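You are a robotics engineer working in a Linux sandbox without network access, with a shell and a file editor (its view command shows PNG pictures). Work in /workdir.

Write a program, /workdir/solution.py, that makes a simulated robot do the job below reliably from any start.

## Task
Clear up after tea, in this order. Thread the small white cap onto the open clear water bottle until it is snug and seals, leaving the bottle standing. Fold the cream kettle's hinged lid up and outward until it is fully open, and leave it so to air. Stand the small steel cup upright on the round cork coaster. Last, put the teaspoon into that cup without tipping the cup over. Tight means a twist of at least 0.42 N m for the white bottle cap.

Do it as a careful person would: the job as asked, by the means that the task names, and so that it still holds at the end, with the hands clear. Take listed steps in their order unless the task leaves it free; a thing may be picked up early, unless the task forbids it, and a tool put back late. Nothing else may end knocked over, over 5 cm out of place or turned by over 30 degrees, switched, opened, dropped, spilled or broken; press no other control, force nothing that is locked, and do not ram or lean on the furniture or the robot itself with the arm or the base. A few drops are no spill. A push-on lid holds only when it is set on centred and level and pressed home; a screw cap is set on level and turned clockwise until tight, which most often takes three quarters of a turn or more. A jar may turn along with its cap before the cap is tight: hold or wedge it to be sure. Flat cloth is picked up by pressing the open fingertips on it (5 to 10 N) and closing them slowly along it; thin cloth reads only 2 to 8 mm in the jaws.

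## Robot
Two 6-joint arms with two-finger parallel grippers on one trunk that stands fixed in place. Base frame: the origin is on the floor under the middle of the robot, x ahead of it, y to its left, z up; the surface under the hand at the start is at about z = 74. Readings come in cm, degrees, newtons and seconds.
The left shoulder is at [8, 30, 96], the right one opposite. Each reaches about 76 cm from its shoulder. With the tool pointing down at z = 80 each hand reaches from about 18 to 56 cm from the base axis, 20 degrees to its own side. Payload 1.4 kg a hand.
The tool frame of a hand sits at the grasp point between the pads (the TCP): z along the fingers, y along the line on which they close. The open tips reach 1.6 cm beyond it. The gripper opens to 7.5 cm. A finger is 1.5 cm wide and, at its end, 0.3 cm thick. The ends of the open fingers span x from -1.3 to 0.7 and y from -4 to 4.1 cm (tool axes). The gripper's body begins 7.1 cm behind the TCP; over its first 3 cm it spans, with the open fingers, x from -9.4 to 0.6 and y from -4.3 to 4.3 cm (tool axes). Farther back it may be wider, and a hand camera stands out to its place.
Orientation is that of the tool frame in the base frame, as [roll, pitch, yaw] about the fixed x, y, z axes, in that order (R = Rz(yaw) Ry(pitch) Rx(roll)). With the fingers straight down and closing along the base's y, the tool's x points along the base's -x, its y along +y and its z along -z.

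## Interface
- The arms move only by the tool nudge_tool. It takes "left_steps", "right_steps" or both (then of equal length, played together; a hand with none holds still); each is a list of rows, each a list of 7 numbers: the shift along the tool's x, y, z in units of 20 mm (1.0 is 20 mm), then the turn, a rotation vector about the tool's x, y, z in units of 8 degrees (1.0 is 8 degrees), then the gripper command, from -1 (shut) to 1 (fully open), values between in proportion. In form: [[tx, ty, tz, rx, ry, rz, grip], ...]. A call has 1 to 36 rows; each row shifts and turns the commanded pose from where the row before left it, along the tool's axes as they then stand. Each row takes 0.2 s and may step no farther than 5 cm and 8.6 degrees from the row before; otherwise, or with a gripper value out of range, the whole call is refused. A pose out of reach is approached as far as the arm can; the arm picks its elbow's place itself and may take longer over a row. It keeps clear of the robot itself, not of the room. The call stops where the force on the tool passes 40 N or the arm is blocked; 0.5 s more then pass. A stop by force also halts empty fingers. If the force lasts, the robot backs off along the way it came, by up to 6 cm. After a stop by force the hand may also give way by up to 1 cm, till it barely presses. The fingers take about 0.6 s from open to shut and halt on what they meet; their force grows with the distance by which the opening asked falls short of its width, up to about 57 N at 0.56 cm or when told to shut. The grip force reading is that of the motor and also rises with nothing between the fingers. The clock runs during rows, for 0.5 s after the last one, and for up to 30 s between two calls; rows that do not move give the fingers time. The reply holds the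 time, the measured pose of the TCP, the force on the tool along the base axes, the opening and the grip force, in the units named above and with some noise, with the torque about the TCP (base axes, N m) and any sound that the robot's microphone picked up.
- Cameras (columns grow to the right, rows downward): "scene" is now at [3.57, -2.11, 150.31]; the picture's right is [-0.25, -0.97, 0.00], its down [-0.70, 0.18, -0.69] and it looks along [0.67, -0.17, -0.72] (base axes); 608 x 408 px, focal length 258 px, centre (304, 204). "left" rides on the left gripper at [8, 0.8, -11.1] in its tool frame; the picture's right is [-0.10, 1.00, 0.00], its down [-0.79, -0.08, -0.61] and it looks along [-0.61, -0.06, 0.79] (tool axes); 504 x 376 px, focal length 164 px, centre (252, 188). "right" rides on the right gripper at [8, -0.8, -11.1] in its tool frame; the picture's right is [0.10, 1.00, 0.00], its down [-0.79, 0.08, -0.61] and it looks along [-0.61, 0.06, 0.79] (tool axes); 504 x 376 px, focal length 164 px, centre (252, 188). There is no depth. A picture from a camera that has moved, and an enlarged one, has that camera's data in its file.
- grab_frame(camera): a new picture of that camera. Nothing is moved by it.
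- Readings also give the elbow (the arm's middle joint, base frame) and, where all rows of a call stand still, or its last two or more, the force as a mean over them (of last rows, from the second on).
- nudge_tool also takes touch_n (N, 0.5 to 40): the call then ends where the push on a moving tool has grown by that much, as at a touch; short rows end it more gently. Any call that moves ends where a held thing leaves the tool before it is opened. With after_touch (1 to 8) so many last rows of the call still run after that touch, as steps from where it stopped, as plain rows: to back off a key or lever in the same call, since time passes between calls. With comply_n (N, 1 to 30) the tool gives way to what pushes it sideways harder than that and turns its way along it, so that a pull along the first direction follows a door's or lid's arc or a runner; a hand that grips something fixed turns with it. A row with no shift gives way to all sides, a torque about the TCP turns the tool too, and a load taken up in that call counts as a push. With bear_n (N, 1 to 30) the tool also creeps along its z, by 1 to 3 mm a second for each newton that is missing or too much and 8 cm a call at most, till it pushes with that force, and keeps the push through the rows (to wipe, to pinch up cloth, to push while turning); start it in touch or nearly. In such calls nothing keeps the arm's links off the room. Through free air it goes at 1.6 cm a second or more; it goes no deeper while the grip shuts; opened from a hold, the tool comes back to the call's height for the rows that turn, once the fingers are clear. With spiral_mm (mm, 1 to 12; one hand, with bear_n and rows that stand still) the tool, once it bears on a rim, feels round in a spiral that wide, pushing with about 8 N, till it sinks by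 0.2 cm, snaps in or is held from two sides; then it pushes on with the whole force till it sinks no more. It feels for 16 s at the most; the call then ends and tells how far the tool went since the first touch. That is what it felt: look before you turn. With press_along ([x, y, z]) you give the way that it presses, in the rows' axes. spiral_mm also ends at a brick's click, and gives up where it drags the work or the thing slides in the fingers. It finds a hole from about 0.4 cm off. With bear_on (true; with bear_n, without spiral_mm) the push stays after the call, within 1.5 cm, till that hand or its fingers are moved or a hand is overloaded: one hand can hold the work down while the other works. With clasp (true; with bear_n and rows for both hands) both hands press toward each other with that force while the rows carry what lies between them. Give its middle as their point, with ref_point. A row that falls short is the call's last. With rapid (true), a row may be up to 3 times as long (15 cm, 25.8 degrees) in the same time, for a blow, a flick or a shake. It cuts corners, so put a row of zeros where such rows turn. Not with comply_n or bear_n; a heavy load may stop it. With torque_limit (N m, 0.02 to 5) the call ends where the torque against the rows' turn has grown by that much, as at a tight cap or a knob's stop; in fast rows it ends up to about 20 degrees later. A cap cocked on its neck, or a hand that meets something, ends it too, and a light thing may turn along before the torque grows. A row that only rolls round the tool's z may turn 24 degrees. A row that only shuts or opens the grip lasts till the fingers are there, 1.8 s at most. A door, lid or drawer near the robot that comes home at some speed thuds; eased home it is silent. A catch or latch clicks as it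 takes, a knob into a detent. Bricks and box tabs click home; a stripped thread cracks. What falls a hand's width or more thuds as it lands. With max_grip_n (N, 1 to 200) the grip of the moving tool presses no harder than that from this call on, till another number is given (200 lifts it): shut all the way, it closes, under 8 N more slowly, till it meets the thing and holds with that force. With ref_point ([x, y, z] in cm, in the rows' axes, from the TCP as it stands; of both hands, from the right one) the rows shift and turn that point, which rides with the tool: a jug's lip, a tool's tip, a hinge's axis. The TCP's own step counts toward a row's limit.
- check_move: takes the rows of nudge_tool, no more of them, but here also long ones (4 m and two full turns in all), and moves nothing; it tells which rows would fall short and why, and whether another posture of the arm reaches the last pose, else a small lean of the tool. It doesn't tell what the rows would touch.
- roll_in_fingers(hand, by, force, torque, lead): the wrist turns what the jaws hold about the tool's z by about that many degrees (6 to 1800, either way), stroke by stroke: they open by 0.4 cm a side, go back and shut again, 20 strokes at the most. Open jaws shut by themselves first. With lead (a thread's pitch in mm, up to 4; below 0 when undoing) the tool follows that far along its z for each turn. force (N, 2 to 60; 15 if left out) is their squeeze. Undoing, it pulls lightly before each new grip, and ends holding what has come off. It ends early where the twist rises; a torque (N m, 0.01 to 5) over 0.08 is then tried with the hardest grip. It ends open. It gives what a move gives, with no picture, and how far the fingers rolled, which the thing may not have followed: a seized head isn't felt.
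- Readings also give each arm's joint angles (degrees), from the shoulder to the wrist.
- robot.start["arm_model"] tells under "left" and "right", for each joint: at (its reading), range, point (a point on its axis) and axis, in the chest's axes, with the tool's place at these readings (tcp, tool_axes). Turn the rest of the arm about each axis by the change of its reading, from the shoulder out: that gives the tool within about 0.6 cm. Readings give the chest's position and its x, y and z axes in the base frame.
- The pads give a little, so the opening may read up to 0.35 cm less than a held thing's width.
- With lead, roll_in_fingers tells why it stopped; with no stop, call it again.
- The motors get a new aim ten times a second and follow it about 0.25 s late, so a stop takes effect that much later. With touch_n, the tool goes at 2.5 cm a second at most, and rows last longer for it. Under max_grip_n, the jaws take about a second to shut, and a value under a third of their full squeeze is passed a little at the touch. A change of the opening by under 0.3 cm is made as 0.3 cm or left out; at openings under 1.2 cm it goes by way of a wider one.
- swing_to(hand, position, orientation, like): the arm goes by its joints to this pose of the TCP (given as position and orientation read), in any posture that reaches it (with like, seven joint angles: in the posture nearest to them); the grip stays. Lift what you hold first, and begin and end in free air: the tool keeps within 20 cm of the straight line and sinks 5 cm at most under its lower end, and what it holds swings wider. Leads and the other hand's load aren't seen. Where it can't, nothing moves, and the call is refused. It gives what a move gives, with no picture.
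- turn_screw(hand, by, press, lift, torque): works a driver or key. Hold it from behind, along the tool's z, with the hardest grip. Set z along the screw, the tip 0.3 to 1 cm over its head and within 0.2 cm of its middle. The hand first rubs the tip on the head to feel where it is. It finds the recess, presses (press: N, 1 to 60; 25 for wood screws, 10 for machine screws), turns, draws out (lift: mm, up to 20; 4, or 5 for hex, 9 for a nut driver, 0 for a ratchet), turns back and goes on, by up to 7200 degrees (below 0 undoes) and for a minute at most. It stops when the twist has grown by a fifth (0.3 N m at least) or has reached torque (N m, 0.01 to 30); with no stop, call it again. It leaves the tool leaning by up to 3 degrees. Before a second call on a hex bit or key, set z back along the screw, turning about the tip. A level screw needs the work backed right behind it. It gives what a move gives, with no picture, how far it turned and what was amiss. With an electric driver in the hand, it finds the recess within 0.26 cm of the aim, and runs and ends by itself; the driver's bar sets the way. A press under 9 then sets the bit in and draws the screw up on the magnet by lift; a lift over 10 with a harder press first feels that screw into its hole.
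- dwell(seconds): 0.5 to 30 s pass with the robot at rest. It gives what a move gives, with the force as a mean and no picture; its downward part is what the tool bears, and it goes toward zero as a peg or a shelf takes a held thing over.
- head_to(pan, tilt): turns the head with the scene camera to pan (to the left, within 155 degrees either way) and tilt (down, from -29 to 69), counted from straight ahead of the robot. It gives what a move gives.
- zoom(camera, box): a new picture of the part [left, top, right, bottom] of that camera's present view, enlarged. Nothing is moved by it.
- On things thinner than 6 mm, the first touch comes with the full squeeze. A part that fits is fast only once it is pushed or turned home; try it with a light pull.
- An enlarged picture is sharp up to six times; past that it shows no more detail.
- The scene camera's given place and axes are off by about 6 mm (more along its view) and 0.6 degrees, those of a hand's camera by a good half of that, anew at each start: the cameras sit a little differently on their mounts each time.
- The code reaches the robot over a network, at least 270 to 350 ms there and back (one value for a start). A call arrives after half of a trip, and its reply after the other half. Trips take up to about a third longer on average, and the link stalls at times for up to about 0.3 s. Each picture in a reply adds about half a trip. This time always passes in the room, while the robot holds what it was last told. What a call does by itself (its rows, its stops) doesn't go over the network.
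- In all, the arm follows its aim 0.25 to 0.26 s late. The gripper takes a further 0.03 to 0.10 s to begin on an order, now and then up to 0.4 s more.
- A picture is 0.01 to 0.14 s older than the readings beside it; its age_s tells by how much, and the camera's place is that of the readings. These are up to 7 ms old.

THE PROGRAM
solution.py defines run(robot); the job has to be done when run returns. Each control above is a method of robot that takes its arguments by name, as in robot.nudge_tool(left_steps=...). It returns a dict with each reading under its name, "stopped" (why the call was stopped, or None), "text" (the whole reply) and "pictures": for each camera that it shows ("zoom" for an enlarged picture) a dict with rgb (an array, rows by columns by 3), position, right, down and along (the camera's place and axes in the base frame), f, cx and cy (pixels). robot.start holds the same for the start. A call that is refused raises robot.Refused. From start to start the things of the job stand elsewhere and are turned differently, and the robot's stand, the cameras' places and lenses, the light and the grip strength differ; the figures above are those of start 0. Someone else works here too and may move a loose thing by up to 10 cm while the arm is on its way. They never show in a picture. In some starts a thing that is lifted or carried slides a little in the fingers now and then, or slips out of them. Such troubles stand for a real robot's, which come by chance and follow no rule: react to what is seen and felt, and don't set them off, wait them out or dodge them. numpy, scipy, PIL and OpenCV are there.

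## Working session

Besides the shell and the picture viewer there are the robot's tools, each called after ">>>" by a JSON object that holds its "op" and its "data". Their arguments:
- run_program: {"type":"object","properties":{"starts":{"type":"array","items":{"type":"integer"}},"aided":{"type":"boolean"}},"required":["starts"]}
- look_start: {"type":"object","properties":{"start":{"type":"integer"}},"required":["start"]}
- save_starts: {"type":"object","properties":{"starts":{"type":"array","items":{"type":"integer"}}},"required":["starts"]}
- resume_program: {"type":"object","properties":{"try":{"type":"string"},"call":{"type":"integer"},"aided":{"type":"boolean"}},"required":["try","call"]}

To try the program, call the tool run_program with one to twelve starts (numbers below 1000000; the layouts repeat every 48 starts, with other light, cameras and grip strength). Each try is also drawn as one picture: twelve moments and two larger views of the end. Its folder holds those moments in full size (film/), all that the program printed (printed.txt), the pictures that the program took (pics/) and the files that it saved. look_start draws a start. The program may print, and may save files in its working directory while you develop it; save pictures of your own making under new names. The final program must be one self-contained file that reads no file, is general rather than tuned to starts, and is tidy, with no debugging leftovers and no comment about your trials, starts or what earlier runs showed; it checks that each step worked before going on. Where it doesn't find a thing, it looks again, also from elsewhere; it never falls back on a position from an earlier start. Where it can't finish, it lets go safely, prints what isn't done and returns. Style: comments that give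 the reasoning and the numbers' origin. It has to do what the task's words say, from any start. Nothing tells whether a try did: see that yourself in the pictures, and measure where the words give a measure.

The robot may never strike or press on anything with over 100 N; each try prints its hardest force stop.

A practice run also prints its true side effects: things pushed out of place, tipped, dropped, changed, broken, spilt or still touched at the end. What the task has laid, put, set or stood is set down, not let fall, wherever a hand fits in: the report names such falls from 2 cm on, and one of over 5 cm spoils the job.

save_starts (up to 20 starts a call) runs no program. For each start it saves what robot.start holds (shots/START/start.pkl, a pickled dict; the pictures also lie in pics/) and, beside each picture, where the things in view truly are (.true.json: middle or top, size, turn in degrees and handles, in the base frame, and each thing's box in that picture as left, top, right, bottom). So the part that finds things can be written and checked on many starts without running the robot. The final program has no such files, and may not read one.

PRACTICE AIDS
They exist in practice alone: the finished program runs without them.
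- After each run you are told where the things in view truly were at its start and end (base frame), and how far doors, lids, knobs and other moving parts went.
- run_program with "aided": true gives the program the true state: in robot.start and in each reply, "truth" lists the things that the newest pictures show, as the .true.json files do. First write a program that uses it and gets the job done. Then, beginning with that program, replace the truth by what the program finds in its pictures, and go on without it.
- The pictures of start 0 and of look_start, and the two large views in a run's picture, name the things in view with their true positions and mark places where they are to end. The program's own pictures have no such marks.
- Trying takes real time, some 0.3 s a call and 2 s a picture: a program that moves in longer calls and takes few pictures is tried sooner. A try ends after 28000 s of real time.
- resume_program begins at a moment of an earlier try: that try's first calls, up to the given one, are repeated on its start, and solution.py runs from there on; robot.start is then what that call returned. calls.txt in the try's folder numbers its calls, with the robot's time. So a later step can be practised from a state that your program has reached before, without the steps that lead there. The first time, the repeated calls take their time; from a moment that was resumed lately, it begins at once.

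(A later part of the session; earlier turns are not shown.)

```bash
cd /workdir && cat dev/src/50_hand.py dev/src/60_rig.py
```

```text
# ---------------------------------------------------------------------------- one arm

class Setback(Exception):
    """An attempt didn't work; the step looks again and starts over."""


# What parts an arm from its readings: six joint offsets, the shift and tilt of its base, the wrist's
# sag at a level hand, and the shift and turn of its camera. The spreads follow the robot's data.
ERROR_USUAL = np.r_[np.zeros(11), 0.5, np.zeros(6)]
ERROR_SPREAD = np.array([1, 1, 1, 3, 3, 3, 0.8, 0.8, 0.2, 0.8, 0.8, 0.15, 0.3, 0.3, 0.3, 0.35, 0.35, 0.35])
# Measured on the joints: the lag (degrees) at which each begins to move, and its stiffness (N m a degree).
FRICTION = np.array([0.2, 0.6, 0.42, 0.38, 0.27, 0.27])
STIFFNESS = np.array([1.4, 1.4, 1.4, 0.18, 0.18, 0.18])


class Load:
    """A thing in the fingers: its pose in the tool's frame, where it was taken, and how wide it is there."""

    def __init__(self, name, held, home, width):
        self.name, self.held, self.home, self.width = name, held, home, width
        self.shape = SHAPES[name]

    def balls(self):
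        return np.array([[*self.held.at([x, 0, height / 2]), radius] for x, radius, height in self.shape.posts])

    def upright(self, place, heading):
        """The tool's pose, with this heading, that has the thing stand at `place`."""
        tool = self.held.inverse()
        return Pose(place, about(2, heading - heading_of(tool.R))) @ tool


class Arm:
    """Moves one arm in true coordinates, that is, with its calibrated errors taken out."""

    def __init__(self, rig, hand):
        self.rig, self.hand = rig, hand
        self.errors = ERROR_USUAL.copy()
        self.mount = self.read.inverse() @ View(rig.readings["pictures"][hand]).given
        self.sightings = []  # joint angles, rays and table points of each registered picture
        self.command, self.grip = self.read, 1.0
        self.engaged = False  # the fingers are on or round something
        self.load = None

    @property
    def read(self):
        angles = self.rig.readings[self.hand + "_orientation"]
        return Pose(self.rig.readings[self.hand + "_position"],
                    Rotation.from_euler("xyz", angles, degrees=True).as_matrix())

    @property
    def q(self):
        return inverse(self.hand, self.read)

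    @property
    def pose(self):
        return self.true_pose(self.q)

    @property
    def gap(self):
        return self.rig.readings[self.hand + "_finger_gap"]

    @property
    def force(self):
        return np.array(self.rig.readings[self.hand + "_force"])

    def base(self, errors):
        R = turned([errors[9], errors[10], 0])
        return Pose(ARM_BASE[self.hand] + errors[6:9] - R @ ARM_BASE[self.hand], R)

    @staticmethod
    def offsets(q, errors):
        sag = errors[11] * np.sin(np.radians(q[..., 1:4].sum(-1, keepdims=True)))
        return errors[:6] + sag * np.eye(6)[3]

    def true_pose(self, q, errors=None):
        errors = self.errors if errors is None else errors
        return self.base(errors) @ forward(self.hand, q + self.offsets(q, errors))

    def camera(self, q, errors=None):
        errors = self.errors if errors is None else errors
        return self.true_pose(q, errors) @ self.mount.corrected(errors[12:])

    def joints(self, pose):
        """The joint readings at which the tool truly has this pose."""
        q = inverse(self.hand, self.base(self.errors).inverse() @ pose)
        return q - self.offsets(q, self.errors)

    def slack(self, q):
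        """Room to the ends of the joints' ranges, for the motors and for the links alike."""
        return np.minimum(slack(q), slack(q + self.offsets(q, self.errors)))

    def balls(self, q=None, gap=None):
        q = self.q if q is None else q
        middles, radii = arm_balls(self.hand, q + self.offsets(q, self.errors), self.gap if gap is None else gap,
                                   self.load and self.load.balls())
        return self.base(self.errors).at(middles), radii

    def room(self, q, gap=None, but=(), touch=(), other_arm=None):
        """Clearance of the arm at joint angles q from the table, the other arm and the known things.

        Things named in `but` don't count; those in `touch`, and the "table", don't count for the fingers.
        """
        middles, radii = self.balls(q, gap)
        is_finger = np.arange(len(radii)) < FINGER_COUNT
        gaps = {name: gap_to_posts(middles, thing.posts()) for name, thing in self.rig.things.items() if name not in but}
        gaps["table"] = middles[..., 2] - TABLE
        gaps["arm"] = gap_to_balls(middles, *(other_arm or self.rig.arms[OTHER[self.hand]].balls()))
        return np.min([gap - radii + 3.0 * is_finger * (name in touch) for name, gap in gaps.items()], 0).min(-1)

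    def margin(self, poses, **how):
        """How safe true poses are, in cm of room; past 2 degrees left in a joint, 2 more count as 1 cm."""
        q = self.joints(poses)
        return np.minimum(self.room(q, **how), self.slack(q) / 2 - 1)

    def follow(self, way, push=None, **options):
        """Takes the joints through the readings `way`, a row each; returns why it was stopped, or None.

        Each joint's command runs ahead of it by its friction, and by what it takes to `push`.
        """
        last, commands = self.q, []
        lead = np.clip(inverse(self.hand, self.command) - last, -FRICTION, FRICTION)
        for q in way:
            lead, last = np.clip(lead + 8 * (q - last), -FRICTION, FRICTION), q
            commands.append(forward(self.hand, q + lead + (0 if push is None else self.give(q, push))))
        return self.send(commands, **options)

    def send(self, commands, **options):
        """Plays commanded poses as rows; returns why it was stopped, or None."""
        longer = 3 if options.get("rapid") else 1
        path = between_poses([self.command] + commands, 4.7 * longer, 8.2 * longer)
        for first in range(0, len(path) - 1, 36):
            part = path[first:first + 37]
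            rows = [[*(a.R.T @ (b.p - a.p) / 2).tolist(), *(turn_of(a.R.T @ b.R) / 8).tolist(), self.grip]
                    for a, b in zip(part, part[1:])]
            stopped = self.rig.call("nudge_tool", **{self.hand + "_steps": rows}, **options)["stopped"]
            self.command = part[-1]
            if stopped:  # both arms are then held where they are; after a touch, this one stays on its path
                for arm in self.rig.arms.values():
                    arm.command = arm.read
                nearest = min(between_poses(part, 0.1, 0.5), key=self.read.distance)
                if "the measured one" not in stopped and self.read.distance(nearest) < 0.9:
                    self.command = nearest
            self.feel_load(stopped)
            if stopped:
                return stopped
        return None

    def give(self, q, push):
        """How far the joints give under a force (N) and a torque (N m) of the tool, in base axes."""
        here = forward(self.hand, q)
        slopes = np.array([here.error_to(forward(self.hand, q + 0.1 * step)) * 10 for step in np.eye(6)])
        return slopes @ (np.asarray(push) * np.repeat([np.degrees(0.01), 1], 3)) / STIFFNESS

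    def pushing(self, q, force):
        """The command that makes the tool, held at joint angles q, push with this force."""
        return forward(self.hand, q + self.give(q, np.r_[force, 0, 0, 0]))

    def slide(self, *poses, step=1.5, turn=5.0, **options):
        """Straight through true poses, by at most `step` cm and `turn` degrees in 0.2 s."""
        return self.follow([self.joints(pose) for pose in between_poses([self.pose, *poses], step, turn)[1:]], **options)

    def glide(self, way):
        """Follows a way through free air. There, how the joints lag shows where the command truly lies."""
        before = way[-2] if len(way) > 1 else self.q
        if self.follow(way):
            raise Setback(f"the {self.hand} hand met something")
        lead = inverse(self.hand, self.command) - self.q
        moving = (np.abs(way[-1] - before) > 0.3) & (np.abs(self.q - before) > 0.15)
        lead = np.where(moving, (lead + FRICTION * np.sign(way[-1] - before)) / 2, lead)
        self.command = forward(self.hand, self.q + np.clip(lead, -FRICTION - 0.2, FRICTION + 0.2))

    def reach(self, pose, within=0.15, step=1.5):
        """Straight through free air to a true pose.

        The motors scatter by about 1 mm, and by twice that in height, so it may take tries.
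        """
        for _ in range(6):
            self.glide([self.joints(on) for on in between_poses([self.pose, pose], step, 5.0)[1:]])
            if np.linalg.norm(self.pose.error_to(pose) * [1, 1, 0.5, 0.08, 0.08, 0.08]) < within:
                break

    def jaws(self, gap, squeeze=None):
        """Sets the opening; with `squeeze` (N) the jaws shut and hold with that force."""
        self.grip = float(np.clip(2 * gap / OPEN - 1, -1, 1))
        options = {} if squeeze is None else {"max_grip_n": squeeze}
        self.rig.call("nudge_tool", **{self.hand + "_steps": [[0.0] * 6 + [self.grip]]}, **options)

    def let_go(self, gap):
        self.slide(self.pose)  # takes the strain out of the joints, which would else fling the thing
        self.jaws(gap)

    def withdraw(self, gap=None):
        """Opens to `gap`, if it is given, and backs off along the fingers till they are clear."""
        self.load = None
        if gap is not None:
            self.let_go(gap)
        self.engaged = False
        self.slide(self.pose.shifted(-7 * self.pose.R[:, 2]), step=1.0)

    def feel_load(self, stopped):
        """Notices a load that has slipped out. Till it is seen again, it is taken to lie below the hand."""
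        if self.load and (self.gap < self.load.width / 2 or "left the tool" in (stopped or "")):
            load, self.load = self.load, None
            pose = self.pose @ load.held
            self.rig.things[load.name] = Thing(load.shape, Pose([*pose.p[:2], TABLE], about(2, heading_of(pose.R))))
            raise Setback(f"the {load.name} slipped out of the fingers")

    def route(self, goal):
        """Joint angles along a clear way to the joint angles `goal`, or None.

        The way is the shortest through a cloud of random postures, whose links are checked only
        as they are needed. It keeps 2.5 cm clear, less near an end that has less.
        """
        ends = np.array([self.q, goal])
        end_room, end_points = self.room(ends), self.true_pose(ends).p

        def clear(q):
            away = np.linalg.norm(self.true_pose(q).p[:, None] - end_points, axis=-1)
            return self.room(q) >= np.minimum(2.5, (end_room - 0.25 + 0.15 * away).min(-1))

        def between(a, b):
            return np.linspace(a, b, int(np.abs(b - a).max() / 2.5) + 2)

        if clear(between(*ends)).all():
            return between(*ends)
        rng = np.random.default_rng(0)
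        for spread, count in ((1.0, 300), (2.0, 900)):
            share = np.clip(rng.uniform(-0.3, 1.3, (count, 1)), 0, 1)
            cloud = ends[0] + share * (ends[1] - ends[0])
            cloud += spread * rng.normal(size=(count, 6)) * rng.uniform(0.2, 1, (count, 1)) * [12, 16, 16, 16, 10, 15]
            tips = self.true_pose(cloud).p
            # Over the part of the table whose things are known, and not toward the robot's own trunk.
            fit = (self.slack(cloud) > 2) & (tips[:, 0] > 20) & (np.abs(tips[:, 1]) < 45) & clear(cloud)
            nodes = np.vstack([ends, cloud[fit]])
            cost = np.linalg.norm((nodes[:, None] - nodes) * [1, 1, 0.7, 0.5, 0.4, 0.25], axis=-1) ** 1.15
            checked = set()
            for _ in range(400):
                length, before = dijkstra(cost, indices=1, return_predecessors=True)
                if not np.isfinite(length[0]):
                    break
                way = [0]
                while way[-1] != 1:
                    way.append(before[way[-1]])
                legs = list(zip(way, way[1:]))
                blocked = [leg for leg in legs if leg not in checked and not clear(between(*nodes[list(leg)])).all()]
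                if not blocked:
                    return np.vstack([between(*nodes[list(leg)]) for leg in legs])
                checked.update(legs)
                for a, b in blocked:
                    cost[a, b] = cost[b, a] = 0
        return None

    def travel(self, pose, step=3.0):
        """Goes to a pose in free air, round whatever is in the way."""
        way = self.route(self.joints(pose))
        if way is None:
            raise Setback(f"no clear way for the {self.hand} hand")
        path, kept = forward(self.hand, way), [0]
        for k in range(1, len(way) - 1):
            if path[kept[-1]].distance(path[k + 1], per_degree=step / 7) > step:
                kept.append(k)
        self.glide(way[kept[1:] + [len(way) - 1]])
        if self.pose.distance(pose) > 0.4:
            self.reach(pose, within=0.4)

    def park(self):
        """Back and outward, where the arm hides nothing on the table from the head."""
        pose = Pose([27, 38 * SIDE[self.hand], 97], aim(15 * SIDE[self.hand]))
        if self.pose.distance(pose) > 3:
            self.travel(pose)

    def grain_misses(self, errors, ground=None):
        """How far, under these errors, the registered pictures' grain lies from where it belongs."""
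        cameras = self.camera(np.array([seen[0] for seen in self.sightings]), errors)
        misses = []
        for k, (_, rays, points) in enumerate(self.sightings):
            points = points if ground is None else ground(points)
            # The angle is what is measured: 1 mm at 20 cm is about what the model leaves over.
            scale = 0.005 * np.linalg.norm(points - cameras.p[k], axis=1, keepdims=True) + 0.1
            misses.append(((on_table(cameras[k], rays) - points)[:, :2] / scale).ravel())
        return misses

    def refit(self):
        """Fits the errors to all registered pictures; the newest, nearest to the work, counts most."""
        def misses(errors):
            *older, newest = self.grain_misses(errors)
            return np.concatenate(older + [2.5 * newest, (errors - ERROR_USUAL) / ERROR_SPREAD])

        self.errors = least_squares(misses, self.errors, x_scale=ERROR_SPREAD, max_nfev=6).x


# ---------------------------------------------------------------------------- the whole robot

class Rig:
    """The robot, its calibration and what it knows of the table."""

    def __init__(self, robot):
        self.robot, self.readings = robot, robot.start
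        self.things = {}  # where each thing that stands free was last seen
        self.cap = "off"  # then "on" the bottle's neck, then "tight"
        self.arms = {hand: Arm(self, hand) for hand in SIDE}
        self.head_error = np.zeros(6)
        self.whole = {}  # the newest whole picture of each camera
        self.chart = None

    def call(self, name, **arguments):
        try:
            reply = getattr(self.robot, name)(**arguments)
        except self.robot.Refused as refusal:
            raise Setback(f"the robot refused {name}: {refusal}") from refusal
        if "left_position" in reply:
            self.readings = reply
        return reply

    def picture(self, camera, box=None):
        """A new view with its true pose, and with the arms masked."""
        if box is None:
            view = self.whole[camera] = View(self.call("grab_frame", camera=camera)["pictures"][camera])
        else:
            view = View(self.call("zoom", camera=camera, box=[float(edge) for edge in box])["pictures"]["zoom"])
            view.wood_tint = view.wood_tint if view.wood_seen else self.whole[camera].wood_tint
        if camera == "scene":
            view.pose = view.given.corrected(self.head_error)
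        else:
            view.pose = self.arms[camera].camera(self.arms[camera].q)
        for hand, arm in self.arms.items():
            view.hide_hand(arm.pose, arm.gap)
            if hand != camera:
                view.hide_balls(*arm.balls())
        return view

    def close_up(self, camera, points, margin=1.0):
        """A view enlarged so that it holds the points with `margin` cm to spare."""
        whole = self.whole[camera]
        pose = whole.pose if camera == "scene" else self.arms[camera].camera(self.arms[camera].q)
        points = np.reshape(points, (-1, 3))
        pixels = whole.project(points, pose)
        spare = margin * whole.f / max(((points - pose.p) @ pose.R[:, 2]).min(), 5)
        low, high = pixels.min(0) - spare, pixels.max(0) + spare
        size = whole.size * np.clip(((high - low) / whole.size).max(), 1 / 6, 1)
        corner = np.clip((low + high - size) / 2, 0, whole.size - size)
        return self.picture(camera, [*corner, *(corner + size)])

    def sight(self, arm, rough=False):
        """A whole picture from a free hand, whose grain also refines that arm's calibration."""
        view = self.picture(arm.hand)
        found = register(self.chart, view, rough)
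        if found and (rough or np.linalg.norm(view.pose.error_to(found[0])[:3]) < 1.5):
            some = np.linspace(0, len(found[1]) - 1, min(40, len(found[1]) // 2)).astype(int)
            arm.sightings.append((arm.q, found[1][some], found[2][some]))
            arm.refit()
            view.pose = arm.camera(arm.q)
        return view

    def draw_chart(self, views):
        """Merges the grain in the head's views; sharper views count more."""
        layers = [(*grain(view), view.f ** 2) for view in views]
        weight = sum(shown * sharp for _, shown, sharp in layers)
        merged = sum(streaks * shown * sharp for streaks, shown, sharp in layers) / (weight + 1)
        self.chart = merged.astype(np.float32), (weight > 0).astype(np.float32)

    def calibrate(self):
        """Finds the errors of both arms and of the head's camera.

        The table's grain is the target: the head charts it, and the hands look at it from postures
        that work all joints. These lie above the bottle's height and short of the kettle.
        """
        for arm in self.arms.values():
            arm.sightings.clear()
            arm.slide(arm.pose.shifted((98 - arm.pose.p[2]) * UP))
            arm.park()
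        self.call("head_to", pan=0, tilt=55)
        self.picture("scene")
        views = [self.close_up("scene", [[18, y, TABLE], [18, y + 45, TABLE], [80, y + 22, TABLE]]) for y in (-45, 0)]
        self.draw_chart(views)
        for hand, arm in self.arms.items():
            side = SIDE[hand]
            self.sight(arm, rough=True)
            for x, y, z, heading, lean, bank in ((36, 24, 98, 65, 0, 0), (45, 22, 101, -5, 42, 0),
                                                 (43, 2, 100, -35, 22, 0), (30, 4, 98, -60, 5, 20),
                                                 (34, 16, 98, -100, 0, 0), (26, 24, 98, -20, 5, -22)):
                arm.travel(Pose([x, y * side, z], aim(heading * side, lean, bank * side)))
                self.sight(arm, rough=True)
            arm.park()
            if len(arm.sightings) < 3:
                raise Setback(f"the {hand} hand's camera shows too little of the table")
        head, arms = views[0].pose, list(self.arms.values())

        def ground(head_error):
            """Where charted points truly lie, if the head's camera is off by so much."""
            return lambda points: on_table(head.corrected(head_error), (points - head.p) @ head.R)

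        def misses(x):
            parts = [x[:6] / 0.6]
            for arm, errors in zip(arms, x[6:].reshape(2, -1)):
                parts += arm.grain_misses(errors, ground(x[:6])) + [(errors - ERROR_USUAL) / ERROR_SPREAD]
            return np.concatenate(parts)

        x = least_squares(misses, np.concatenate([np.zeros(6)] + [arm.errors for arm in arms]), max_nfev=10).x
        for arm, errors in zip(arms, x[6:].reshape(2, -1)):
            arm.errors = errors
            arm.sightings = [(q, rays, ground(x[:6])(points)) for q, rays, points in arm.sightings]
        self.head_error = x[:6]
        for view in views + [self.whole["scene"]]:
            view.pose = view.given.corrected(self.head_error)
        self.draw_chart(views)
```

```bash
cd /workdir && cat dev/src/65_find.py dev/src/68_carry.py dev/src/70_bottle.py
```

```text
    def mask_things(self, view, name, place=None):
        """Masks the loads and the other things; with a `place`, only things that may stand before it."""
        for other_name, other in self.things.items():
            away = np.linalg.norm((other.p - view.pose.p)[:2])
            before = place is None or (other_name != "coaster" and away < np.linalg.norm((place - view.pose.p)[:2]) + 3)
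            if other_name != name and before:
                other.hide(view)
        for arm in self.arms.values():
            if arm.load:
                balls = arm.load.balls()
                view.hide_balls(arm.pose.at(balls[:, :3]), balls[:, 3])

    def look(self, name, camera="scene", guess=None, **how):
        """Fits a thing anew in a close-up of the place where it was, or where it is guessed to be."""
        thing = guess or self.things[name]
        view = self.close_up(camera, thing.points(), 2.0)
        self.mask_things(view, name, thing.p)
        return thing.fitted(view, **how)

    def search(self, name, camera="scene"):
        """Searches all of the table that a camera shows. True if the thing is found; it is then noted."""
        if camera == "scene":
            view = self.close_up(camera, [[18, -40, TABLE], [18, 40, TABLE], [80, 0, TABLE + 23]])
        else:
            view = self.picture(camera)
        self.mask_things(view, name)
        spots = CHART[::2, ::2].reshape(-1, 3)
        spots = spots[(np.hypot(spots[:, 0], spots[:, 1]) < 86) & (np.abs(spots[:, 1]) < 52)]
        for guess in scan(view, SHAPES[name], spots):
            thing = self.look(name, camera, guess) if guess.fit > 0.3 else guess
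            if thing.is_there:
                log("found", name, camera, thing.p, thing.fit, thing.shown, tr(NAMES[name]))
                self.things[name] = thing
                return True
        return False

    def spot(self, name, camera="scene"):
        """Looks for a thing where it was and, if it is gone, all over the table. True if its place is known.

        A thing that is merely hidden counts as still there. One that is gone stays noted as an
        obstacle, but unconfirmed.
        """
        if camera != "scene":
            self.sight(self.arms[camera])
        if name in self.things:
            before, now = self.things[name], self.look(name, camera)
            log("spot", name, camera, now.p, now.fit, now.shown, tr(NAMES[name]))
            if now.is_there:
                self.things[name] = now
            elif now.is_gone:
                self.things[name] = Thing(before.shape, before.pose)
        return self.is_known(name) or self.search(name, camera)

    def is_known(self, name):
        return name in self.things and self.things[name].is_there

    def locate(self, name):
        """Where a thing is. If the head doesn't find it, the arms make way, and then look themselves."""
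        free = [arm for arm in self.arms.values() if not arm.engaged]
        seen = self.is_known(name)
        if not seen:
            for arm in free:
                arm.park()
            seen = self.spot(name)
        for x, y, z, heading, lean in ((45, 32, 101, -10, 42), (48, 8, 103, -25, 42), (32, 15, 100, -40, 15)):
            for arm in free:
                lookout = Pose([x, y * SIDE[arm.hand], z], aim(heading * SIDE[arm.hand], lean))
                if not seen and arm.margin(lookout) > 1:
                    arm.travel(lookout)
                    seen = self.spot(name, arm.hand)
                    arm.park()
        if not seen:
            self.things.pop(name, None)
            raise Setback(f"the {name} isn't to be seen")
        return self.things[name]

    def survey(self):
        """Brings the places of all known things up to date, as far as the head sees them."""
        for name in list(self.things):
            self.spot(name)


# ---------------------------------------------------------------------------- taking and carrying

TIP = np.array([-0.3, 0.0, 1.1])  # the middle of the pads' last centimetre, in tool axes


def best_of(margin, cost, what, least=0.3):
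    """The candidate with the best trade of margin (up to 2 cm) against cost."""
    score = np.where(margin > least, np.minimum(margin, 2.0) - cost, -np.inf)
    if not np.isfinite(score.max()):
        raise Setback(f"there is no safe way to {what}")
    return score.argmax()


def pinch(point, heading, lean, bank=0.0):
    """The pose whose fingers straddle `point` and reach down to its height, no lower."""
    angle = np.radians(lean)
    above = 0.5 * np.cos(angle) + 1.0 * np.abs(np.sin(angle))  # from TIP to the ends' lowest corner
    return placing(TIP, point + np.asarray(above)[..., None] * UP, aim(heading, lean, bank))


def look_again(rig, name, cameras, **how):
    """The move, as a pose, that a thing has made since it was last seen, by the first camera that shows its place.

    More than a nudge calls for a new plan.
    """
    before = rig.things[name]
    for camera in cameras:
        if camera != "scene":
            rig.sight(rig.arms[camera])
        now = rig.look(name, camera, **how)
        log("again", name, camera, before.p, now.p, now.fit, now.shown, tr(NAMES[name]))
        if now.is_gone or (now.is_there and before.pose.distance(now.pose, per_degree=0.15) > 1.5):
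            rig.spot(name, camera)
            raise Setback(f"the {name} isn't where it was")
        if now.is_there:
            rig.things[name] = now
            break
    return rig.things[name].pose @ before.pose.inverse()


def take(rig, arm, name, grip, gap, widths, squeeze):
    """Picks a thing up from above, watching it on the way down. Held, it keeps the jaws between `widths`."""
    arm.jaws(gap)
    arm.travel(grip.shifted(6 * UP))
    grip = look_again(rig, name, [arm.hand, "scene"]) @ grip
    arm.reach(grip.shifted(2.6 * UP), within=0.2)  # the fingertips are just above even the cup's rim
    grip = look_again(rig, name, [arm.hand]) @ grip
    arm.engaged = True
    arm.reach(grip, step=0.6)
    arm.jaws(0, squeeze)
    if not widths[0] < arm.gap < widths[1]:
        raise Setback(f"the {name} isn't between the fingers")
    home = rig.things.pop(name).pose
    arm.load = Load(name, arm.pose.inverse() @ home, home, arm.gap)
    arm.slide(arm.pose.shifted(3 * UP), step=0.8)
    see_load(rig, arm)


def see_load(rig, arm):
    """Sees how the load has slid or swung between the pads, and notes that."""
    load, tool = arm.load, arm.pose
    pose = tool @ load.held
    x, y, z = tool.R.T
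    swing = np.r_[np.radians(np.cross(y, pose.p - tool.at(TIP))), y]
    ways = np.array([0.5 * np.r_[x, 0, 0, 0], 0.15 * np.r_[y, 0, 0, 0], 0.5 * np.r_[z, 0, 0, 0], 5 * swing])
    view = rig.close_up(arm.hand, Thing(load.shape, pose).points(), 2.0)
    fits = [Thing(load.shape, pose.shifted(-drop * UP)).fitted(view, ways, 0.6, any_edge=True) for drop in (0, 0.8)]
    now = fits[1] if fits[1].fit > fits[0].fit + 0.1 else fits[0]
    log("in hand", load.name, arm.gap, [round(f.fit, 2) for f in fits], now.shown, load.held.error_to(tool.inverse() @ now.pose), now.p, tr(NAMES[load.name]))
    if now.fit > 0.75:
        load.held = tool.inverse() @ now.pose


def set_down(rig, arm, place):
    """Lowers the load from just above a place till it stands there, and lets go."""
    load = arm.load
    end = place @ load.held.inverse()
    arm.reach(end.shifted(1.0 * UP))
    arm.slide(end.shifted(-0.4 * UP), step=0.3)  # the soft joints make some 4 N of the 4 mm
    arm.withdraw(min(arm.gap + 2.4, OPEN))
    rig.things[load.name] = Thing(load.shape, place)


def put_back(rig, arm):
    """Sets the load down where it was taken or, if something has come to stand there, near by."""
    load = arm.load
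    dx, dy = grid(range(-12, 13, 2), range(-12, 13, 2))
    places = Pose(load.home.p * [1, 1, 0] + np.column_stack([dx, dy, 0 * dx + TABLE]), about(2, 0 * dx) @ load.home.R)
    posts = [post for thing in rig.things.values() for post in thing.posts()]
    free = np.min([gap_to_posts(places.at([x, 0, 0]), posts) - radius for x, radius, _ in load.shape.posts], 0)
    above = (places @ load.held.inverse()).shifted(3 * UP)
    k = best_of(np.minimum(free, arm.margin(above)), 0.3 * np.hypot(dx, dy), f"put the {load.name} back")
    arm.travel(above[k])
    see_load(rig, arm)
    set_down(rig, arm, places[k])


def clear_hands(rig):
    """Puts back what a hand carries, lets go of what it holds, and parks both arms."""
    for arm in rig.arms.values():
        if arm.load:
            put_back(rig, arm)
        if arm.engaged:
            arm.withdraw(min(arm.gap + 2.4, OPEN))
    for arm in rig.arms.values():
        arm.park()


# ---------------------------------------------------------------------------- step 1: the cap

CAP_LEANS = np.arange(0, 56, 5.0)
CAP_WIDTHS = (4.0, 4.5)  # the opening reads 4.2 on the cap, and less on the bare neck
CAP_GAP = 5.6  # the jaws' opening when they pass round the cap
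CAP_TWIST = 0.62  # N m: the 0.42 that are asked, and 0.2 for the joints' friction in the reading
CAP_SEAT = 16.95  # the height of the cap's lower edge on the start of the thread; tight, it is 0.5 lower


def on_cap(rig, heading, lean):
    """The left hand's grip on the cap while that is on the neck."""
    return pinch(rig.things["bottle"].p + CAP_SEAT * UP, heading, lean)


def plan_sweeps(rig, holder):
    """For each of CAP_LEANS, the first and last heading of the left hand's widest sweep round the neck."""
    headings = np.arange(120, -150, -5.0)
    lean, heading = grid(CAP_LEANS, headings)
    poses = on_cap(rig, heading, lean)
    margins = [rig.arms["left"].margin(poses.shifted(up * UP), gap=CAP_GAP, but=["bottle", "cap"], other_arm=holder)
               for up in (-0.3, 3.2)]
    sweeps = np.zeros((len(CAP_LEANS), 2))
    for k, free in enumerate((np.minimum(*margins) > 0.5).reshape(len(CAP_LEANS), -1)):
        runs = np.flatnonzero(np.diff(np.r_[0, free, 0])).reshape(-1, 2)
        if len(runs):
            first, end = runs[np.diff(runs).argmax()]
            spare = max(0, end - first - 25) // 2  # 120 degrees are enough
            sweeps[k] = headings[first + spare], headings[end - 1 - spare]
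    return sweeps


def plan_cap(rig, holder=None):
    """Ways to take the cap and turn it: their margins, costs, and (heading, lean, first, last heading).

    The hand keeps its lean from the table to the neck, which keeps the cap level. A sweep has to
    exceed the 20 degrees or so by which the arm winds up against a tight cap.
    """
    heading, lean = grid(range(-120, 121, 10), CAP_LEANS)
    first, last = np.resize(plan_sweeps(rig, holder), (len(lean), 2)).T
    margin = 2.0 * (first - last >= 35)
    if rig.cap == "off":
        grips = pinch(rig.things["cap"].p + 0.2 * UP, heading, lean)
        for up in (0, 6):
            margin = np.minimum(margin, rig.arms["left"].margin(grips.shifted(up * UP), gap=6.5, but=["cap"],
                                                                touch=["table"], other_arm=holder))
    cost = 0.015 * lean + 100 / np.maximum(first - last, 1) + 0.002 * np.abs(heading)
    return margin, cost, np.column_stack([heading, lean, first, last])


def plan_hold(rig):
    """The right hand's grip on the bottle that leaves the left one the most room.

    The hand lies nearly level: steeper, its body would meet the bottle. Its camera then hangs
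    below it, which keeps the grip high, just under the bottle's shoulder.
    """
    arm = rig.arms["right"]
    heading, lean, spare = grid(range(-10, 130, 8), (79, 85, 91), (1.0, 1.8))
    height = 10.7 * np.sin(np.radians(lean)) - 11.9 * np.cos(np.radians(lean)) + spare
    grips = placing([-0.3, 0, 0.7], rig.things["bottle"].p + height[:, None] * UP, aim(heading, lean))
    margin = np.minimum.reduce([arm.margin(grips.shifted(-back * level(heading)), gap=OPEN, but=but)
                                for back, but in ((0, ["bottle"]), (3.5, ["bottle"]), (7, []))])
    cost = np.full(len(margin), np.inf)
    for k in np.flatnonzero(margin > 0.3):
        cap_margin, cap_cost, _ = plan_cap(rig, arm.balls(arm.joints(grips[k]), gap=6.7))
        cost[k] = np.where(cap_margin > 0.3, cap_cost - cap_margin, np.inf).min()
    k = best_of(np.minimum(margin, 1.2), cost, "hold the bottle")
    log("hold", heading[k], lean[k], height[k].round(1), margin[k].round(2), cost[k].round(2))
    return grips[k], level(heading[k])


def hold_bottle(rig):
    """Takes the bottle by its body where it stands, so that it can't turn with the cap."""
    arm = rig.arms["right"]
    grip, ahead = plan_hold(rig)
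    arm.jaws(OPEN)
    arm.travel(grip.shifted(-7 * ahead))
    grip = grip.shifted(look_again(rig, "bottle", ["scene"], ways=ON_TABLE[:2]).p)
    arm.reach(grip.shifted(-4 * ahead))
    rig.picture("right"); log("hand sees bottle", (lambda t: (arm.pose.R.T @ (t.p - rig.things["bottle"].p), t.fit, t.shown))(rig.look("bottle", "right", any_edge=True, reach=0.6)), tr("water bottle"))  # dev
    arm.engaged = True
    arm.reach(grip, step=0.6, within=0.2)
    arm.jaws(0, squeeze=40)
    if arm.gap < 6.2:
        raise Setback("the bottle isn't between the fingers")
    # The grip shifts and tilts the bottle a little; it is the neck's place that counts from here on.
    now = rig.look("bottle", ways=np.diag([0.5, 0.5, 0, 1.0, 1.0, 0]))
    log("held bottle", rig.things["bottle"].p, now.pose.at([0, 0, BOTTLE_HEIGHT]), now.fit, now.shown, tr("water bottle"))
    if now.is_there:
        rig.things["bottle"].pose = Pose([*now.pose.at([0, 0, BOTTLE_HEIGHT])[:2], TABLE], np.eye(3))


def set_cap_on(rig, heading, lean, first):
    """Brings the cap onto the neck. It has about 1 mm of play, so it is twisted and circled till it drops."""
    arm, mouth = rig.arms["left"], rig.things["bottle"].p + BOTTLE_HEIGHT * UP
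    take(rig, arm, "cap", pinch(rig.things["cap"].p + 0.2 * UP, heading, lean), 6.5, CAP_WIDTHS, squeeze=45)
    arm.travel(arm.load.upright(mouth + 2 * UP, first))
    see_load(rig, arm)
    arm.reach(arm.load.upright(mouth + 0.5 * UP, first), within=0.12)
    arm.slide(arm.load.upright(mouth - 1.3 * UP, first), step=0.3)
    for radius in (0.2, 0.4, 0.6, None):
        log("seat", radius, arm.pose.at(arm.load.held.p) - mouth)
        if arm.pose.at(arm.load.held.p)[2] < mouth[2] - 0.5:
            break
        if radius is None:
            arm.slide(arm.pose.shifted(2 * UP))
            raise Setback("the cap doesn't go over the neck")
        arm.slide(*[arm.load.upright(mouth - 1.3 * UP + radius * level(angle), first - 12 + 12 * level(1.5 * angle)[0])
                    for angle in range(0, 481, 20)], step=0.3)
    arm.load, rig.cap = None, "on"
    arm.let_go(CAP_GAP)


def turn_cap(rig, lean, start, end, most):
    """Turns the cap in strokes from the heading `start` to `end`, till it is tight or has gone `most` degrees.

    Returns the turn. One stop on torque may be a snag; the cap is tight if a new grip stops at once, too.
    """
    arm = rig.arms["left"]
    total, was_stopped = 0.0, False

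    def sweep(start, end, step):
        return [on_cap(rig, heading, lean) for heading in np.linspace(start, end, int(abs(end - start) / step) + 2)]

    while total < most:
        arm.slide(*sweep(heading_of(arm.pose.R), start, 6), turn=8)
        arm.reach(on_cap(rig, start, lean))
        arm.jaws(0, squeeze=45)
        if arm.gap < CAP_WIDTHS[0]:
            rig.cap = "off"
            raise Setback("the cap isn't on the neck")
        # Clockwise, a push of 3 N helps the thread to take; undoing may need all that tightening did.
        options = {"push": [0, 0, -3, 0, 0, 0], "torque_limit": CAP_TWIST} if end < start else {}
        stopped = arm.slide(*sweep(start, end, 3), turn=8, **options)
        turn = abs(wrap(heading_of(arm.pose.R) - start))
        total += turn
        log("stroke", total, stopped, arm.pose.p - on_cap(rig, heading_of(arm.pose.R), lean).p, arm.gap)
        arm.let_go(CAP_GAP)
        if stopped and "torque" not in stopped:
            raise Setback("the left hand met something")
        if stopped and was_stopped and turn < 35:
            break
        was_stopped = bool(stopped)
    return total


def cap_bottle(rig):
    """The right hand holds the bottle; the left one sets the cap on and screws it tight."""
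    arm = rig.arms["left"]
    rig.locate("bottle")
    if rig.cap == "off":
        try:
            rig.locate("cap")
        except Setback:
            rig.cap = "on"  # having slipped, it may lie on the neck; the fingers will tell
            raise
    hold_bottle(rig)
    margin, cost, ways = plan_cap(rig)
    heading, lean, first, last = ways[best_of(margin, cost, "screw the cap on")]
    log("cap", heading, lean, first, last)
    if rig.cap == "off":
        set_cap_on(rig, heading, lean, first)
    else:
        arm.jaws(CAP_GAP)
        arm.travel(on_cap(rig, first, lean).shifted(3.2 * UP))
        arm.engaged = True
    # The thread is some 450 degrees long. A cap that jams much sooner may sit cocked, and is started anew.
    turn = turn_cap(rig, lean, first, last, 900)
    if turn < 400:
        turn_cap(rig, lean, last, first, 360)
        turn = turn_cap(rig, lean, first, last, 900)
    if turn >= 900:
        raise Setback("the cap turns without getting tight")
    rig.cap = "tight"
    arm.withdraw()


def is_capped(rig):
    """The cap was felt to be tight, and the bottle is seen standing."""
    return rig.cap == "tight" and rig.locate("bottle").is_there
```

```bash
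cd /workdir && cat dev/src/75_kettle.py dev/src/80_cup.py dev/src/85_run.py dev/src/90_debug.py
```

```text
# ---------------------------------------------------------------------------- step 2: the kettle

LID_OPEN = 82.0
RIM = 19.6  # the height of the spout's rim
LID_PLATE = np.maximum(ring(5.7, 0, -6.2), [-10.5, -9, 0])  # in the lid's frame: a disc with a straight front edge
LOWER_FACE, TIP_TOP = np.array([0.65, 0, 0.3]), np.array([-0.8, 0, 1.6])  # on the shut fingers, in tool axes


def lid_frame(kettle, angle):
    """The lid's frame, with its origin on the hinge."""
    return kettle.pose @ Pose(HINGE, about(1, angle))


def on_knob(kettle, heading, lean, angle=0.0):
    """The grip on the knob at a lid angle. The knob pivots between the pads, so the hand keeps its lean."""
    lid = lid_frame(kettle, angle)
    return placing([-0.5, 0, 0.3], lid.at(KNOB - HINGE + 0.1 * UP), lid.R @ aim(heading, lean) @ about(1, -angle))


def on_spout(kettle, side, heading, lean):
    """Shut fingers that lie across the rim of the spout's left or right wall, clear of the lid."""
    return kettle.pose @ placing(LOWER_FACE, [-6.9, 1.7 * side, RIM], aim(heading, lean))


def under_lid(kettle, side, heading, lean, depth):
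    """Shut fingers that reach in over the rim, `depth` past the lid's front edge."""
    return kettle.pose @ placing(TIP_TOP, [-3.6, 2.6 * side, RIM + 2.3] + depth * level(heading), aim(heading, lean))


def on_underside(kettle, side, heading, lean, angle):
    """Shut fingers whose tips touch the lid's underside at a lid angle."""
    return placing(TIP_TOP, lid_frame(kettle, angle).at([-7.0, 1.5 * side, -1.05]), kettle.pose.R @ aim(heading, lean))


def plan_lid(rig):
    """The hand that works the lid, and heading and lean for each of the two hands' parts."""
    kettle = rig.things["kettle"]
    arm = min(rig.arms.values(), key=lambda arm: np.linalg.norm(kettle.p - ARM_BASE[arm.hand]))
    helper, side = rig.arms[OTHER[arm.hand]], SIDE[arm.hand]
    far = (np.full((1, 3), 1e3), np.zeros(1))

    def choose(who, poses, gap, cost, other_arms, what, leans=range(58, 92, 4)):
        heading, lean = grid(-SIDE[who.hand] * np.arange(-20, 76, 5.0), leans)
        way = poses(heading, lean)
        margin = np.min([who.margin(pose, gap=gap, touch=["kettle"], other_arm=other)
                         for pose in way for other in other_arms], 0)
        stretch = np.max([ramp(who.joints(pose)[:, 2], ELBOW_STRAIGHT + 35, ELBOW_STRAIGHT) for pose in way], 0)
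        k = best_of(margin, cost(heading, lean) + 2 * stretch, what)
        log(what, who.hand, heading[k], lean[k], margin[k].round(2))
        return heading[k], lean[k]

    knob = choose(arm, lambda h, l: [on_knob(kettle, h, l, a) for a in (0, 30)], 5.0,
                  lambda h, l: 0.03 * np.abs(l - 70) + 0.02 * np.abs(h + 25 * side), [far], "take the knob")
    holding = [arm.balls(arm.joints(on_knob(kettle, *knob, a)), gap=2.3) for a in (0, 28)]
    press = choose(helper, lambda h, l: [on_spout(kettle, -side, h, l)], 0.0,
                   lambda h, l: 0.02 * np.abs(l - 78) + 0.01 * np.abs(h - 45 * side), holding[:1], "press")
    prop = choose(helper, lambda h, l: [under_lid(kettle, -side, h, l, d) for d in (-2, 2)], 0.0,
                  lambda h, l: 0.03 * np.abs(l - 86) + 0.01 * np.abs(h - 40 * side), holding[1:], "prop")
    push = choose(arm, lambda h, l: [under_lid(kettle, side, h, l, 2)] + [on_underside(kettle, side, h, l, a) for a in (50, 90)],
                  0.0, lambda h, l: 0.03 * np.abs(l - 82) + 0.01 * np.abs(h + 25 * side), [far], "push", range(78, 92, 4))
    return arm, helper, knob, press, prop, push


def tug_lid(arm, helper, knob, spout):
    """Frees the lid from its catch, which may take more than the kettle weighs: the helper holds the kettle down.

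    The arm is a soft spring out here, and a steady pull would fling it up when the catch gives.
    So it tugs, a little harder each time, and falls back to 3 N. True if the lid came up.
    """
    q, helper_q = arm.joints(knob), helper.joints(spout)
    height, press = arm.pose.p[2], 0.0

    def press_with(force):
        steps = int(abs(force - press) / 1.5) + 2
        helper.send([helper.pushing(helper_q, -f * UP) for f in np.linspace(press, force, steps)[1:]])
        return force

    for pull in np.arange(6, 33, 2.0):
        press = press_with(0.8 * pull)
        tug = np.r_[np.linspace(3, pull, 5)[1:], np.linspace(pull, 3, 4)[1:]]
        stopped = arm.send([arm.pushing(q, f * UP) for f in tug], rapid=True)
        log("tug", pull, arm.pose.p[2] - height, arm.gap, stopped)
        if stopped or arm.gap < 1.5:
            raise Setback("the knob slipped from the fingers")
        if arm.pose.p[2] > height + 1.5:
            break
    press_with(0.0)
    helper.slide(spout.shifted(0.8 * UP))
    return arm.pose.p[2] > height + 1.5


def lift_lid(rig, arm, helper, knob, press, prop):
    """Lifts the lid by its knob till the helper's fingers fit under it, and leaves it lying on them."""
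    side = SIDE[arm.hand]
    grip = on_knob(rig.things["kettle"], *knob)
    arm.jaws(5.0)
    arm.travel(grip.shifted(UP - 4 * grip.R[:, 2]))
    look_again(rig, "kettle", ["scene"], ways=ON_TABLE[:2])  # the hand hides the handle, which shows the turn
    kettle = rig.things["kettle"]
    grip, spout = on_knob(kettle, *knob), on_spout(kettle, -side, *press)
    arm.engaged = True
    arm.reach(grip, step=0.6, within=0.25)
    arm.jaws(0, squeeze=200)
    if not 1.7 < arm.gap < 2.8:
        raise Setback("the knob isn't between the fingers")
    helper.jaws(0)
    helper.travel(spout.shifted(1.5 * UP - 4 * spout.R[:, 2]))
    helper.engaged = True
    helper.reach(spout.shifted(0.6 * UP), step=0.6, within=0.25)
    if not tug_lid(arm, helper, grip, spout):
        raise Setback("the kettle's lid doesn't give")
    arm.slide(*[on_knob(kettle, *knob, angle) for angle in (20, 24, 28)], step=0.6)
    helper.reach(under_lid(kettle, -side, *prop, -2.5), within=0.3)
    helper.slide(under_lid(kettle, -side, *prop, 2), step=0.6)
    arm.withdraw(5.0)


def see_lid(rig):
    """The lid's angle, by the dark plate that the head sees above a raised lid's hinge; 0 if there is none."""
    kettle = rig.locate("kettle")
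    view = rig.close_up("scene", kettle.pose.at(lathe((8, 18), (8, 32))))
    angles, scores = np.arange(40, 92, 2.0), []
    for angle in angles:
        points, normals = outline(view, [lid_frame(kettle, angle).at(LID_PLATE)], 0.3)
        inside, outside = (sample(view.tint[..., 2], view.project(points + way * normals)) for way in (-0.25, 0.25))
        scores.append(ramp(outside - inside, 0, 0.6).mean())
    log("lid", angles[np.argmax(scores)], max(scores), tr("kettle", "kettle lid"))
    return angles[np.argmax(scores)] * (max(scores) > 0.35)  # a raised lid scores about 0.65, a shut one 0.15


def open_kettle(rig):
    """One hand lifts the lid by its knob, the other props it, and the first pushes it up from below.

    The hand can't follow the knob all the way: it ends up behind the lid, out of reach. Short of
    about 70 degrees the lid would fall shut again.
    """
    rig.spot("kettle")
    is_shut = see_lid(rig) == 0
    arm, helper, knob, press, prop, push = plan_lid(rig)
    if is_shut:
        lift_lid(rig, arm, helper, knob, press, prop)
    kettle, side = rig.things["kettle"], SIDE[arm.hand]
    arm.jaws(0)
    (arm.reach if is_shut else arm.travel)(under_lid(kettle, side, *push, -3.5))
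    arm.engaged = True
    arm.slide(under_lid(kettle, side, *push, 2), step=0.6)
    if is_shut:
        helper.withdraw()
    kettle.shape = OPEN_KETTLE
    # The 5 degrees past the lid's stop are taken up by the soft joints.
    arm.slide(*[on_underside(kettle, side, *push, angle) for angle in np.linspace(40, LID_OPEN + 5, 12)], step=0.6)
    arm.withdraw()


def is_open(rig):
    seen_open = see_lid(rig) >= LID_OPEN - 6  # the sight is good to some 3 degrees
    rig.things["kettle"].shape = OPEN_KETTLE if seen_open else KETTLE
    return seen_open


# ---------------------------------------------------------------------------- step 3: the cup

WALL_RADIUS, WALL_FLARE = 3.55, 5.0  # of the cup's wall, 2 cm under its rim
THIN = (0.25, 1.3)  # the opening reads 0.5 to 0.75 on the cup's wall and on the spoon's handle


def on_wall(place, heading, lean, side):
    """The grip on the left or right wall of a cup that stands at `place`; the jaws don't span the whole cup."""
    point = place + WALL_RADIUS * np.asarray(side)[..., None] * level(heading + 90) + (CUP_HEIGHT - 2.2) * UP
    return pinch(point, heading, lean, -side * WALL_FLARE)


def plan_cup(rig):
    """The arm and its grip on the cup, and the turn to give the cup on its way to the coaster."""
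    cup, goal = rig.things["cup"].p, rig.things["coaster"].p + COASTER_HEIGHT * UP
    heading, lean, side, turn = grid(range(-120, 121, 15), range(0, 46, 5), (-1, 1), range(-90, 91, 15))
    grips, ends = on_wall(cup, heading, lean, side), on_wall(goal, heading + turn, lean, side)
    arms = list(rig.arms.values())
    margin = np.array([np.min([arm.margin(poses.shifted(up * UP), gap=3.0, but=["cup"])
                               for poses in (grips, ends) for up in (0, 6)], 0) for arm in arms])
    cost = 0.03 * lean + 0.003 * (np.abs(turn) + np.abs(heading))
    which, k = np.unravel_index(best_of(margin, cost, "take the cup to the coaster"), margin.shape)
    log("cup plan", arms[which].hand, heading[k], lean[k], side[k], turn[k], margin[which, k])
    return arms[which], grips[k], turn[k]


def stand_cup(rig):
    """Carries the cup by its wall, a few centimetres over the table, and sets it on the coaster's middle."""
    arm, grip, turn = plan_cup(rig)
    take(rig, arm, "cup", grip, 3.0, THIN, squeeze=25)
    goal = Pose(rig.things["coaster"].p + COASTER_HEIGHT * UP, about(2, turn) @ arm.load.home.R)
    arm.travel((goal @ arm.load.held.inverse()).shifted(3 * UP))
    goal = goal.shifted(look_again(rig, "coaster", [arm.hand, "scene"], ways=ON_TABLE[:2]).p)
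    see_load(rig, arm)
    set_down(rig, arm, goal)
    rig.spot("cup", arm.hand)


def is_on_coaster(rig):
    """The cup's rim is seen level, and its foot (3.1 in radius) lies well within the coaster (5.0)."""
    return np.linalg.norm((rig.locate("cup").p - rig.locate("coaster").p)[:2]) < 1.5


# ---------------------------------------------------------------------------- step 4: the spoon

SPOON_GRIP, SPOON_TIP = np.array([-3.2, 0, 0.1]), np.array([7.0, 0, 1.2])
SPOON_SLOPE = 44.0  # a little steeper than it comes to rest, from the bottom's corner over the rim


def in_cup(cup, heading):
    """The spoon in the cup, bowl first, half a centimetre short of resting there."""
    return placing(SPOON_TIP, cup.p + 2.2 * level(heading) + 0.8 * UP, about(2, heading) @ about(1, SPOON_SLOPE))


def plan_spoon(rig):
    """The arm and its grip across the spoon's handle, and the heading that the spoon gets in the cup."""
    spoon, cup = rig.things["spoon"], rig.things["cup"]
    about_face, lean, heading = grid((0, 180), range(-40, 46, 5), range(-180, 180, 15))
    on_handle = pinch(SPOON_GRIP, about_face, lean)
    grips, ends = spoon.pose @ on_handle, in_cup(cup, heading) @ on_handle
    arms = list(rig.arms.values())
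    margin = np.array([np.min([arm.margin(poses.shifted(up * UP), gap=3.0, but=["spoon"], touch=["table", touched])
                               for poses, touched in ((grips, "coaster"), (ends, "cup")) for up in (0, 6)], 0)
                       for arm in arms])
    cost = np.array([0.03 * np.abs(lean) + 0.003 * np.abs(arm.joints(grips) - arm.joints(ends)).max(-1) for arm in arms])
    which, k = np.unravel_index(best_of(margin, cost, "take the spoon to the cup"), margin.shape)
    log("spoon plan", arms[which].hand, about_face[k], lean[k], heading[k], margin[which, k])
    return arms[which], grips[k], heading[k]


def put_spoon(rig):
    """Lowers the spoon over the middle of the cup and lays it against the rim, so that it has no way to fall."""
    arm, grip, heading = plan_spoon(rig)
    take(rig, arm, "spoon", grip, 3.0, THIN, squeeze=25)
    back = 2 * UP - 1.5 * level(heading)
    arm.travel((in_cup(rig.things["cup"], heading) @ arm.load.held.inverse()).shifted(back + 4 * UP))
    look_again(rig, "cup", [arm.hand, "scene"], ways=ON_TABLE[:2])
    see_load(rig, arm)
    goal = in_cup(rig.things["cup"], heading)
    end = goal @ arm.load.held.inverse()
    arm.reach(end.shifted(back), step=0.8, within=0.2)
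    arm.slide(end, step=0.3)
    arm.withdraw(2.5)
    rig.things["spoon"] = Thing(SPOON, goal)
    rig.spot("spoon", arm.hand)


def is_in_cup(rig):
    """The spoon is seen leaning, with its bowl inside the cup's rim."""
    spoon, cup = rig.locate("spoon"), rig.locate("cup")
    return spoon.p[2] > TABLE + 2 and np.linalg.norm((spoon.pose.at([4.6, 0, 1]) - cup.p)[:2]) < CUP_RADIUS


# ---------------------------------------------------------------------------- the job

Step = namedtuple("Step", "name do holds")
STEPS = (Step("screw the cap onto the bottle", cap_bottle, is_capped),
         Step("open the kettle's lid", open_kettle, is_open),
         Step("stand the cup on the coaster", stand_cup, is_on_coaster),
         Step("put the spoon into the cup", put_spoon, is_in_cup))
ROUNDS = 16  # one for each step, one for the last check, and the rest for setbacks


def get_bearings(rig):
    """Calibrates and finds all things, as they are in the way of the steps that don't need them."""
    rig.calibrate()
    for name in SHAPES:
        with suppress(Setback):
            rig.locate(name)


def recover(rig):
    """Lets what may have fallen come to rest, and sees what has changed before the arms move."""
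    rig.call("dwell", seconds=1.0)
    rig.survey()


def give_up(rig):
    """Clears the hands. A load that can't be put back is lowered till it meets something."""
    with suppress(Setback):
        clear_hands(rig)
    for arm in rig.arms.values():
        with suppress(Setback):
            if arm.load:
                arm.slide(arm.pose.shifted((TABLE - arm.pose.p[2]) * UP), step=0.5, touch_n=10)
            if arm.engaged:
                arm.withdraw(min(arm.gap + 2.4, OPEN))


def run(robot):
    """In each round the hands are cleared, the steps are checked in order, and the first that doesn't hold is done."""
    rig = Rig(robot)
    to_do, troubled = STEPS, False
    for rounds_left in reversed(range(ROUNDS)):
        try:
            if not rig.things:
                get_bearings(rig)
            elif troubled:
                recover(rig)
            troubled = False
            clear_hands(rig)
            rig.survey()
            to_do = list(STEPS)
            while to_do and to_do[0].holds(rig):
                to_do.pop(0)
            if not to_do:
                print("All is done.")
                return
            if rounds_left:
                log("STEP", to_do[0].name)
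                to_do[0].do(rig)
        except Setback as setback:
            print(f"Setback: {setback}.")
            log("SETBACK", setback)
            troubled = True
    give_up(rig)
    print(f"Not done: {'; '.join(step.name for step in to_do)}.")

# ---- dev only
import pickle as _pk, time as _time
_LOG = open('log.txt', 'w'); _REC = []; _TRUTH = {}; _STATE = {'n': 0, 'rig': None}
np.set_printoptions(suppress=True, linewidth=170, precision=2)
def log(*a): print(*[round(float(x), 2) if isinstance(x, (float, np.floating)) else x for x in a], file=_LOG, flush=True)
_call, _picture, _init = Rig.call, Rig.picture, Rig.__init__
def _dinit(self, robot):
    _STATE['rig'] = self
    for t in robot.start.get('truth', []): _TRUTH[t['name']] = t
    _init(self, robot)
def _dcall(self, name, **k):
    r = _call(self, name, **k); _STATE['n'] += 1
    for t in r.get('truth', []): _TRUTH[t['name']] = t
    if 'left_position' in r:
        for h in ('left', 'right'):
            if h + '_steps' in k or k.get('hand') == h:
                extra = '|'.join(l for l in r['text'].split('\n') if not l.startswith(('left_', 'right_', 'chest', 'head', 'time', 'left joints', 'right joints')))
                P = self.arms[h].pose
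                log(f"  #{_STATE['n']} {r['time_s']} {h[0]} n={len(k.get(h + '_steps', []))}", P.p, 'F', r[h + '_force'], 'T', r[h + '_ft_torque'], 'g', r[h + '_finger_gap'], r[h + '_finger_force'], {a: b for a, b in k.items() if not a.endswith('_steps')} or '', extra[:330])
    return r
def _dpicture(self, camera, box=None):
    v = _picture(self, camera, box)
    import sys
    fr = sys._getframe(1); names = []
    while fr and len(names) < 6: names.append(fr.f_code.co_name); fr = fr.f_back
    _close()
    _REC.append(dict(n=_STATE['n'], cam=camera, view=v, by=names, truth=dict(_TRUTH), zoom=box is not None,
                     arms={h: (a.pose.p, a.pose.R, a.gap, a.q) for h, a in self.arms.items()}))
    return v
def _close():
    if _REC and 'view' in _REC[-1]:
        d = _REC[-1]; v = d.pop('view')
        d.update(f=v.f, centre=v.centre, pose=(v.pose.p, v.pose.R), given=(v.given.p, v.given.R), wood=v.wood_tint, seen=cv2.imencode('.png', np.uint8(v.seen))[1])
Rig.call, Rig.picture, Rig.__init__ = _dcall, _dpicture, _dinit
_fitted=Thing.fitted
def _dfitted(self,v,*a,**k):
    t=_fitted(self,v,*a,**k); d=_REC[-1]
    if d.get('view') is v and t.fit > d.get('fit', -1) + 0.1:
        p,n,o,_=t.edges(v,0.25,k.get('any_edge',False) or t.shape.any_edge); d['draw']=(v.project(p),v.project((p+n*o[:,None])[o<9])); d['note']=f'{t.fit:.2f} {t.shown:.2f}'; d['thing']=(t.p,t.pose.R); d['fit']=t.fit; d['guess']=(self.p,self.pose.R)
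        d['name']=[n for n,s in SHAPES.items() if s is t.shape or (n=='kettle' and t.shape is OPEN_KETTLE)][0]
    return t
Thing.fitted=_dfitted
def dump():
    _close(); rig = _STATE['rig']
    _pk.dump(dict(rec=_REC, errors={h: a.errors for h, a in rig.arms.items()}, head=rig.head_error, chart=rig.chart and [np.float16(c) for c in rig.chart]), open('rec.pkl', 'wb'))
def tr(*names): return ' '.join(f"{n}:{_TRUTH[n]['centre']} y{_TRUTH[n].get('yaw')} t{_TRUTH[n].get('tilt')}" for n in names if n in _TRUTH)
NAMES={'kettle':'kettle','bottle':'water bottle','coaster':'coaster','cup':'steel cup','spoon':'teaspoon','cap':'white bottle cap'}
_run = run
def run(robot):
    try: _run(robot)
    finally: dump()
```

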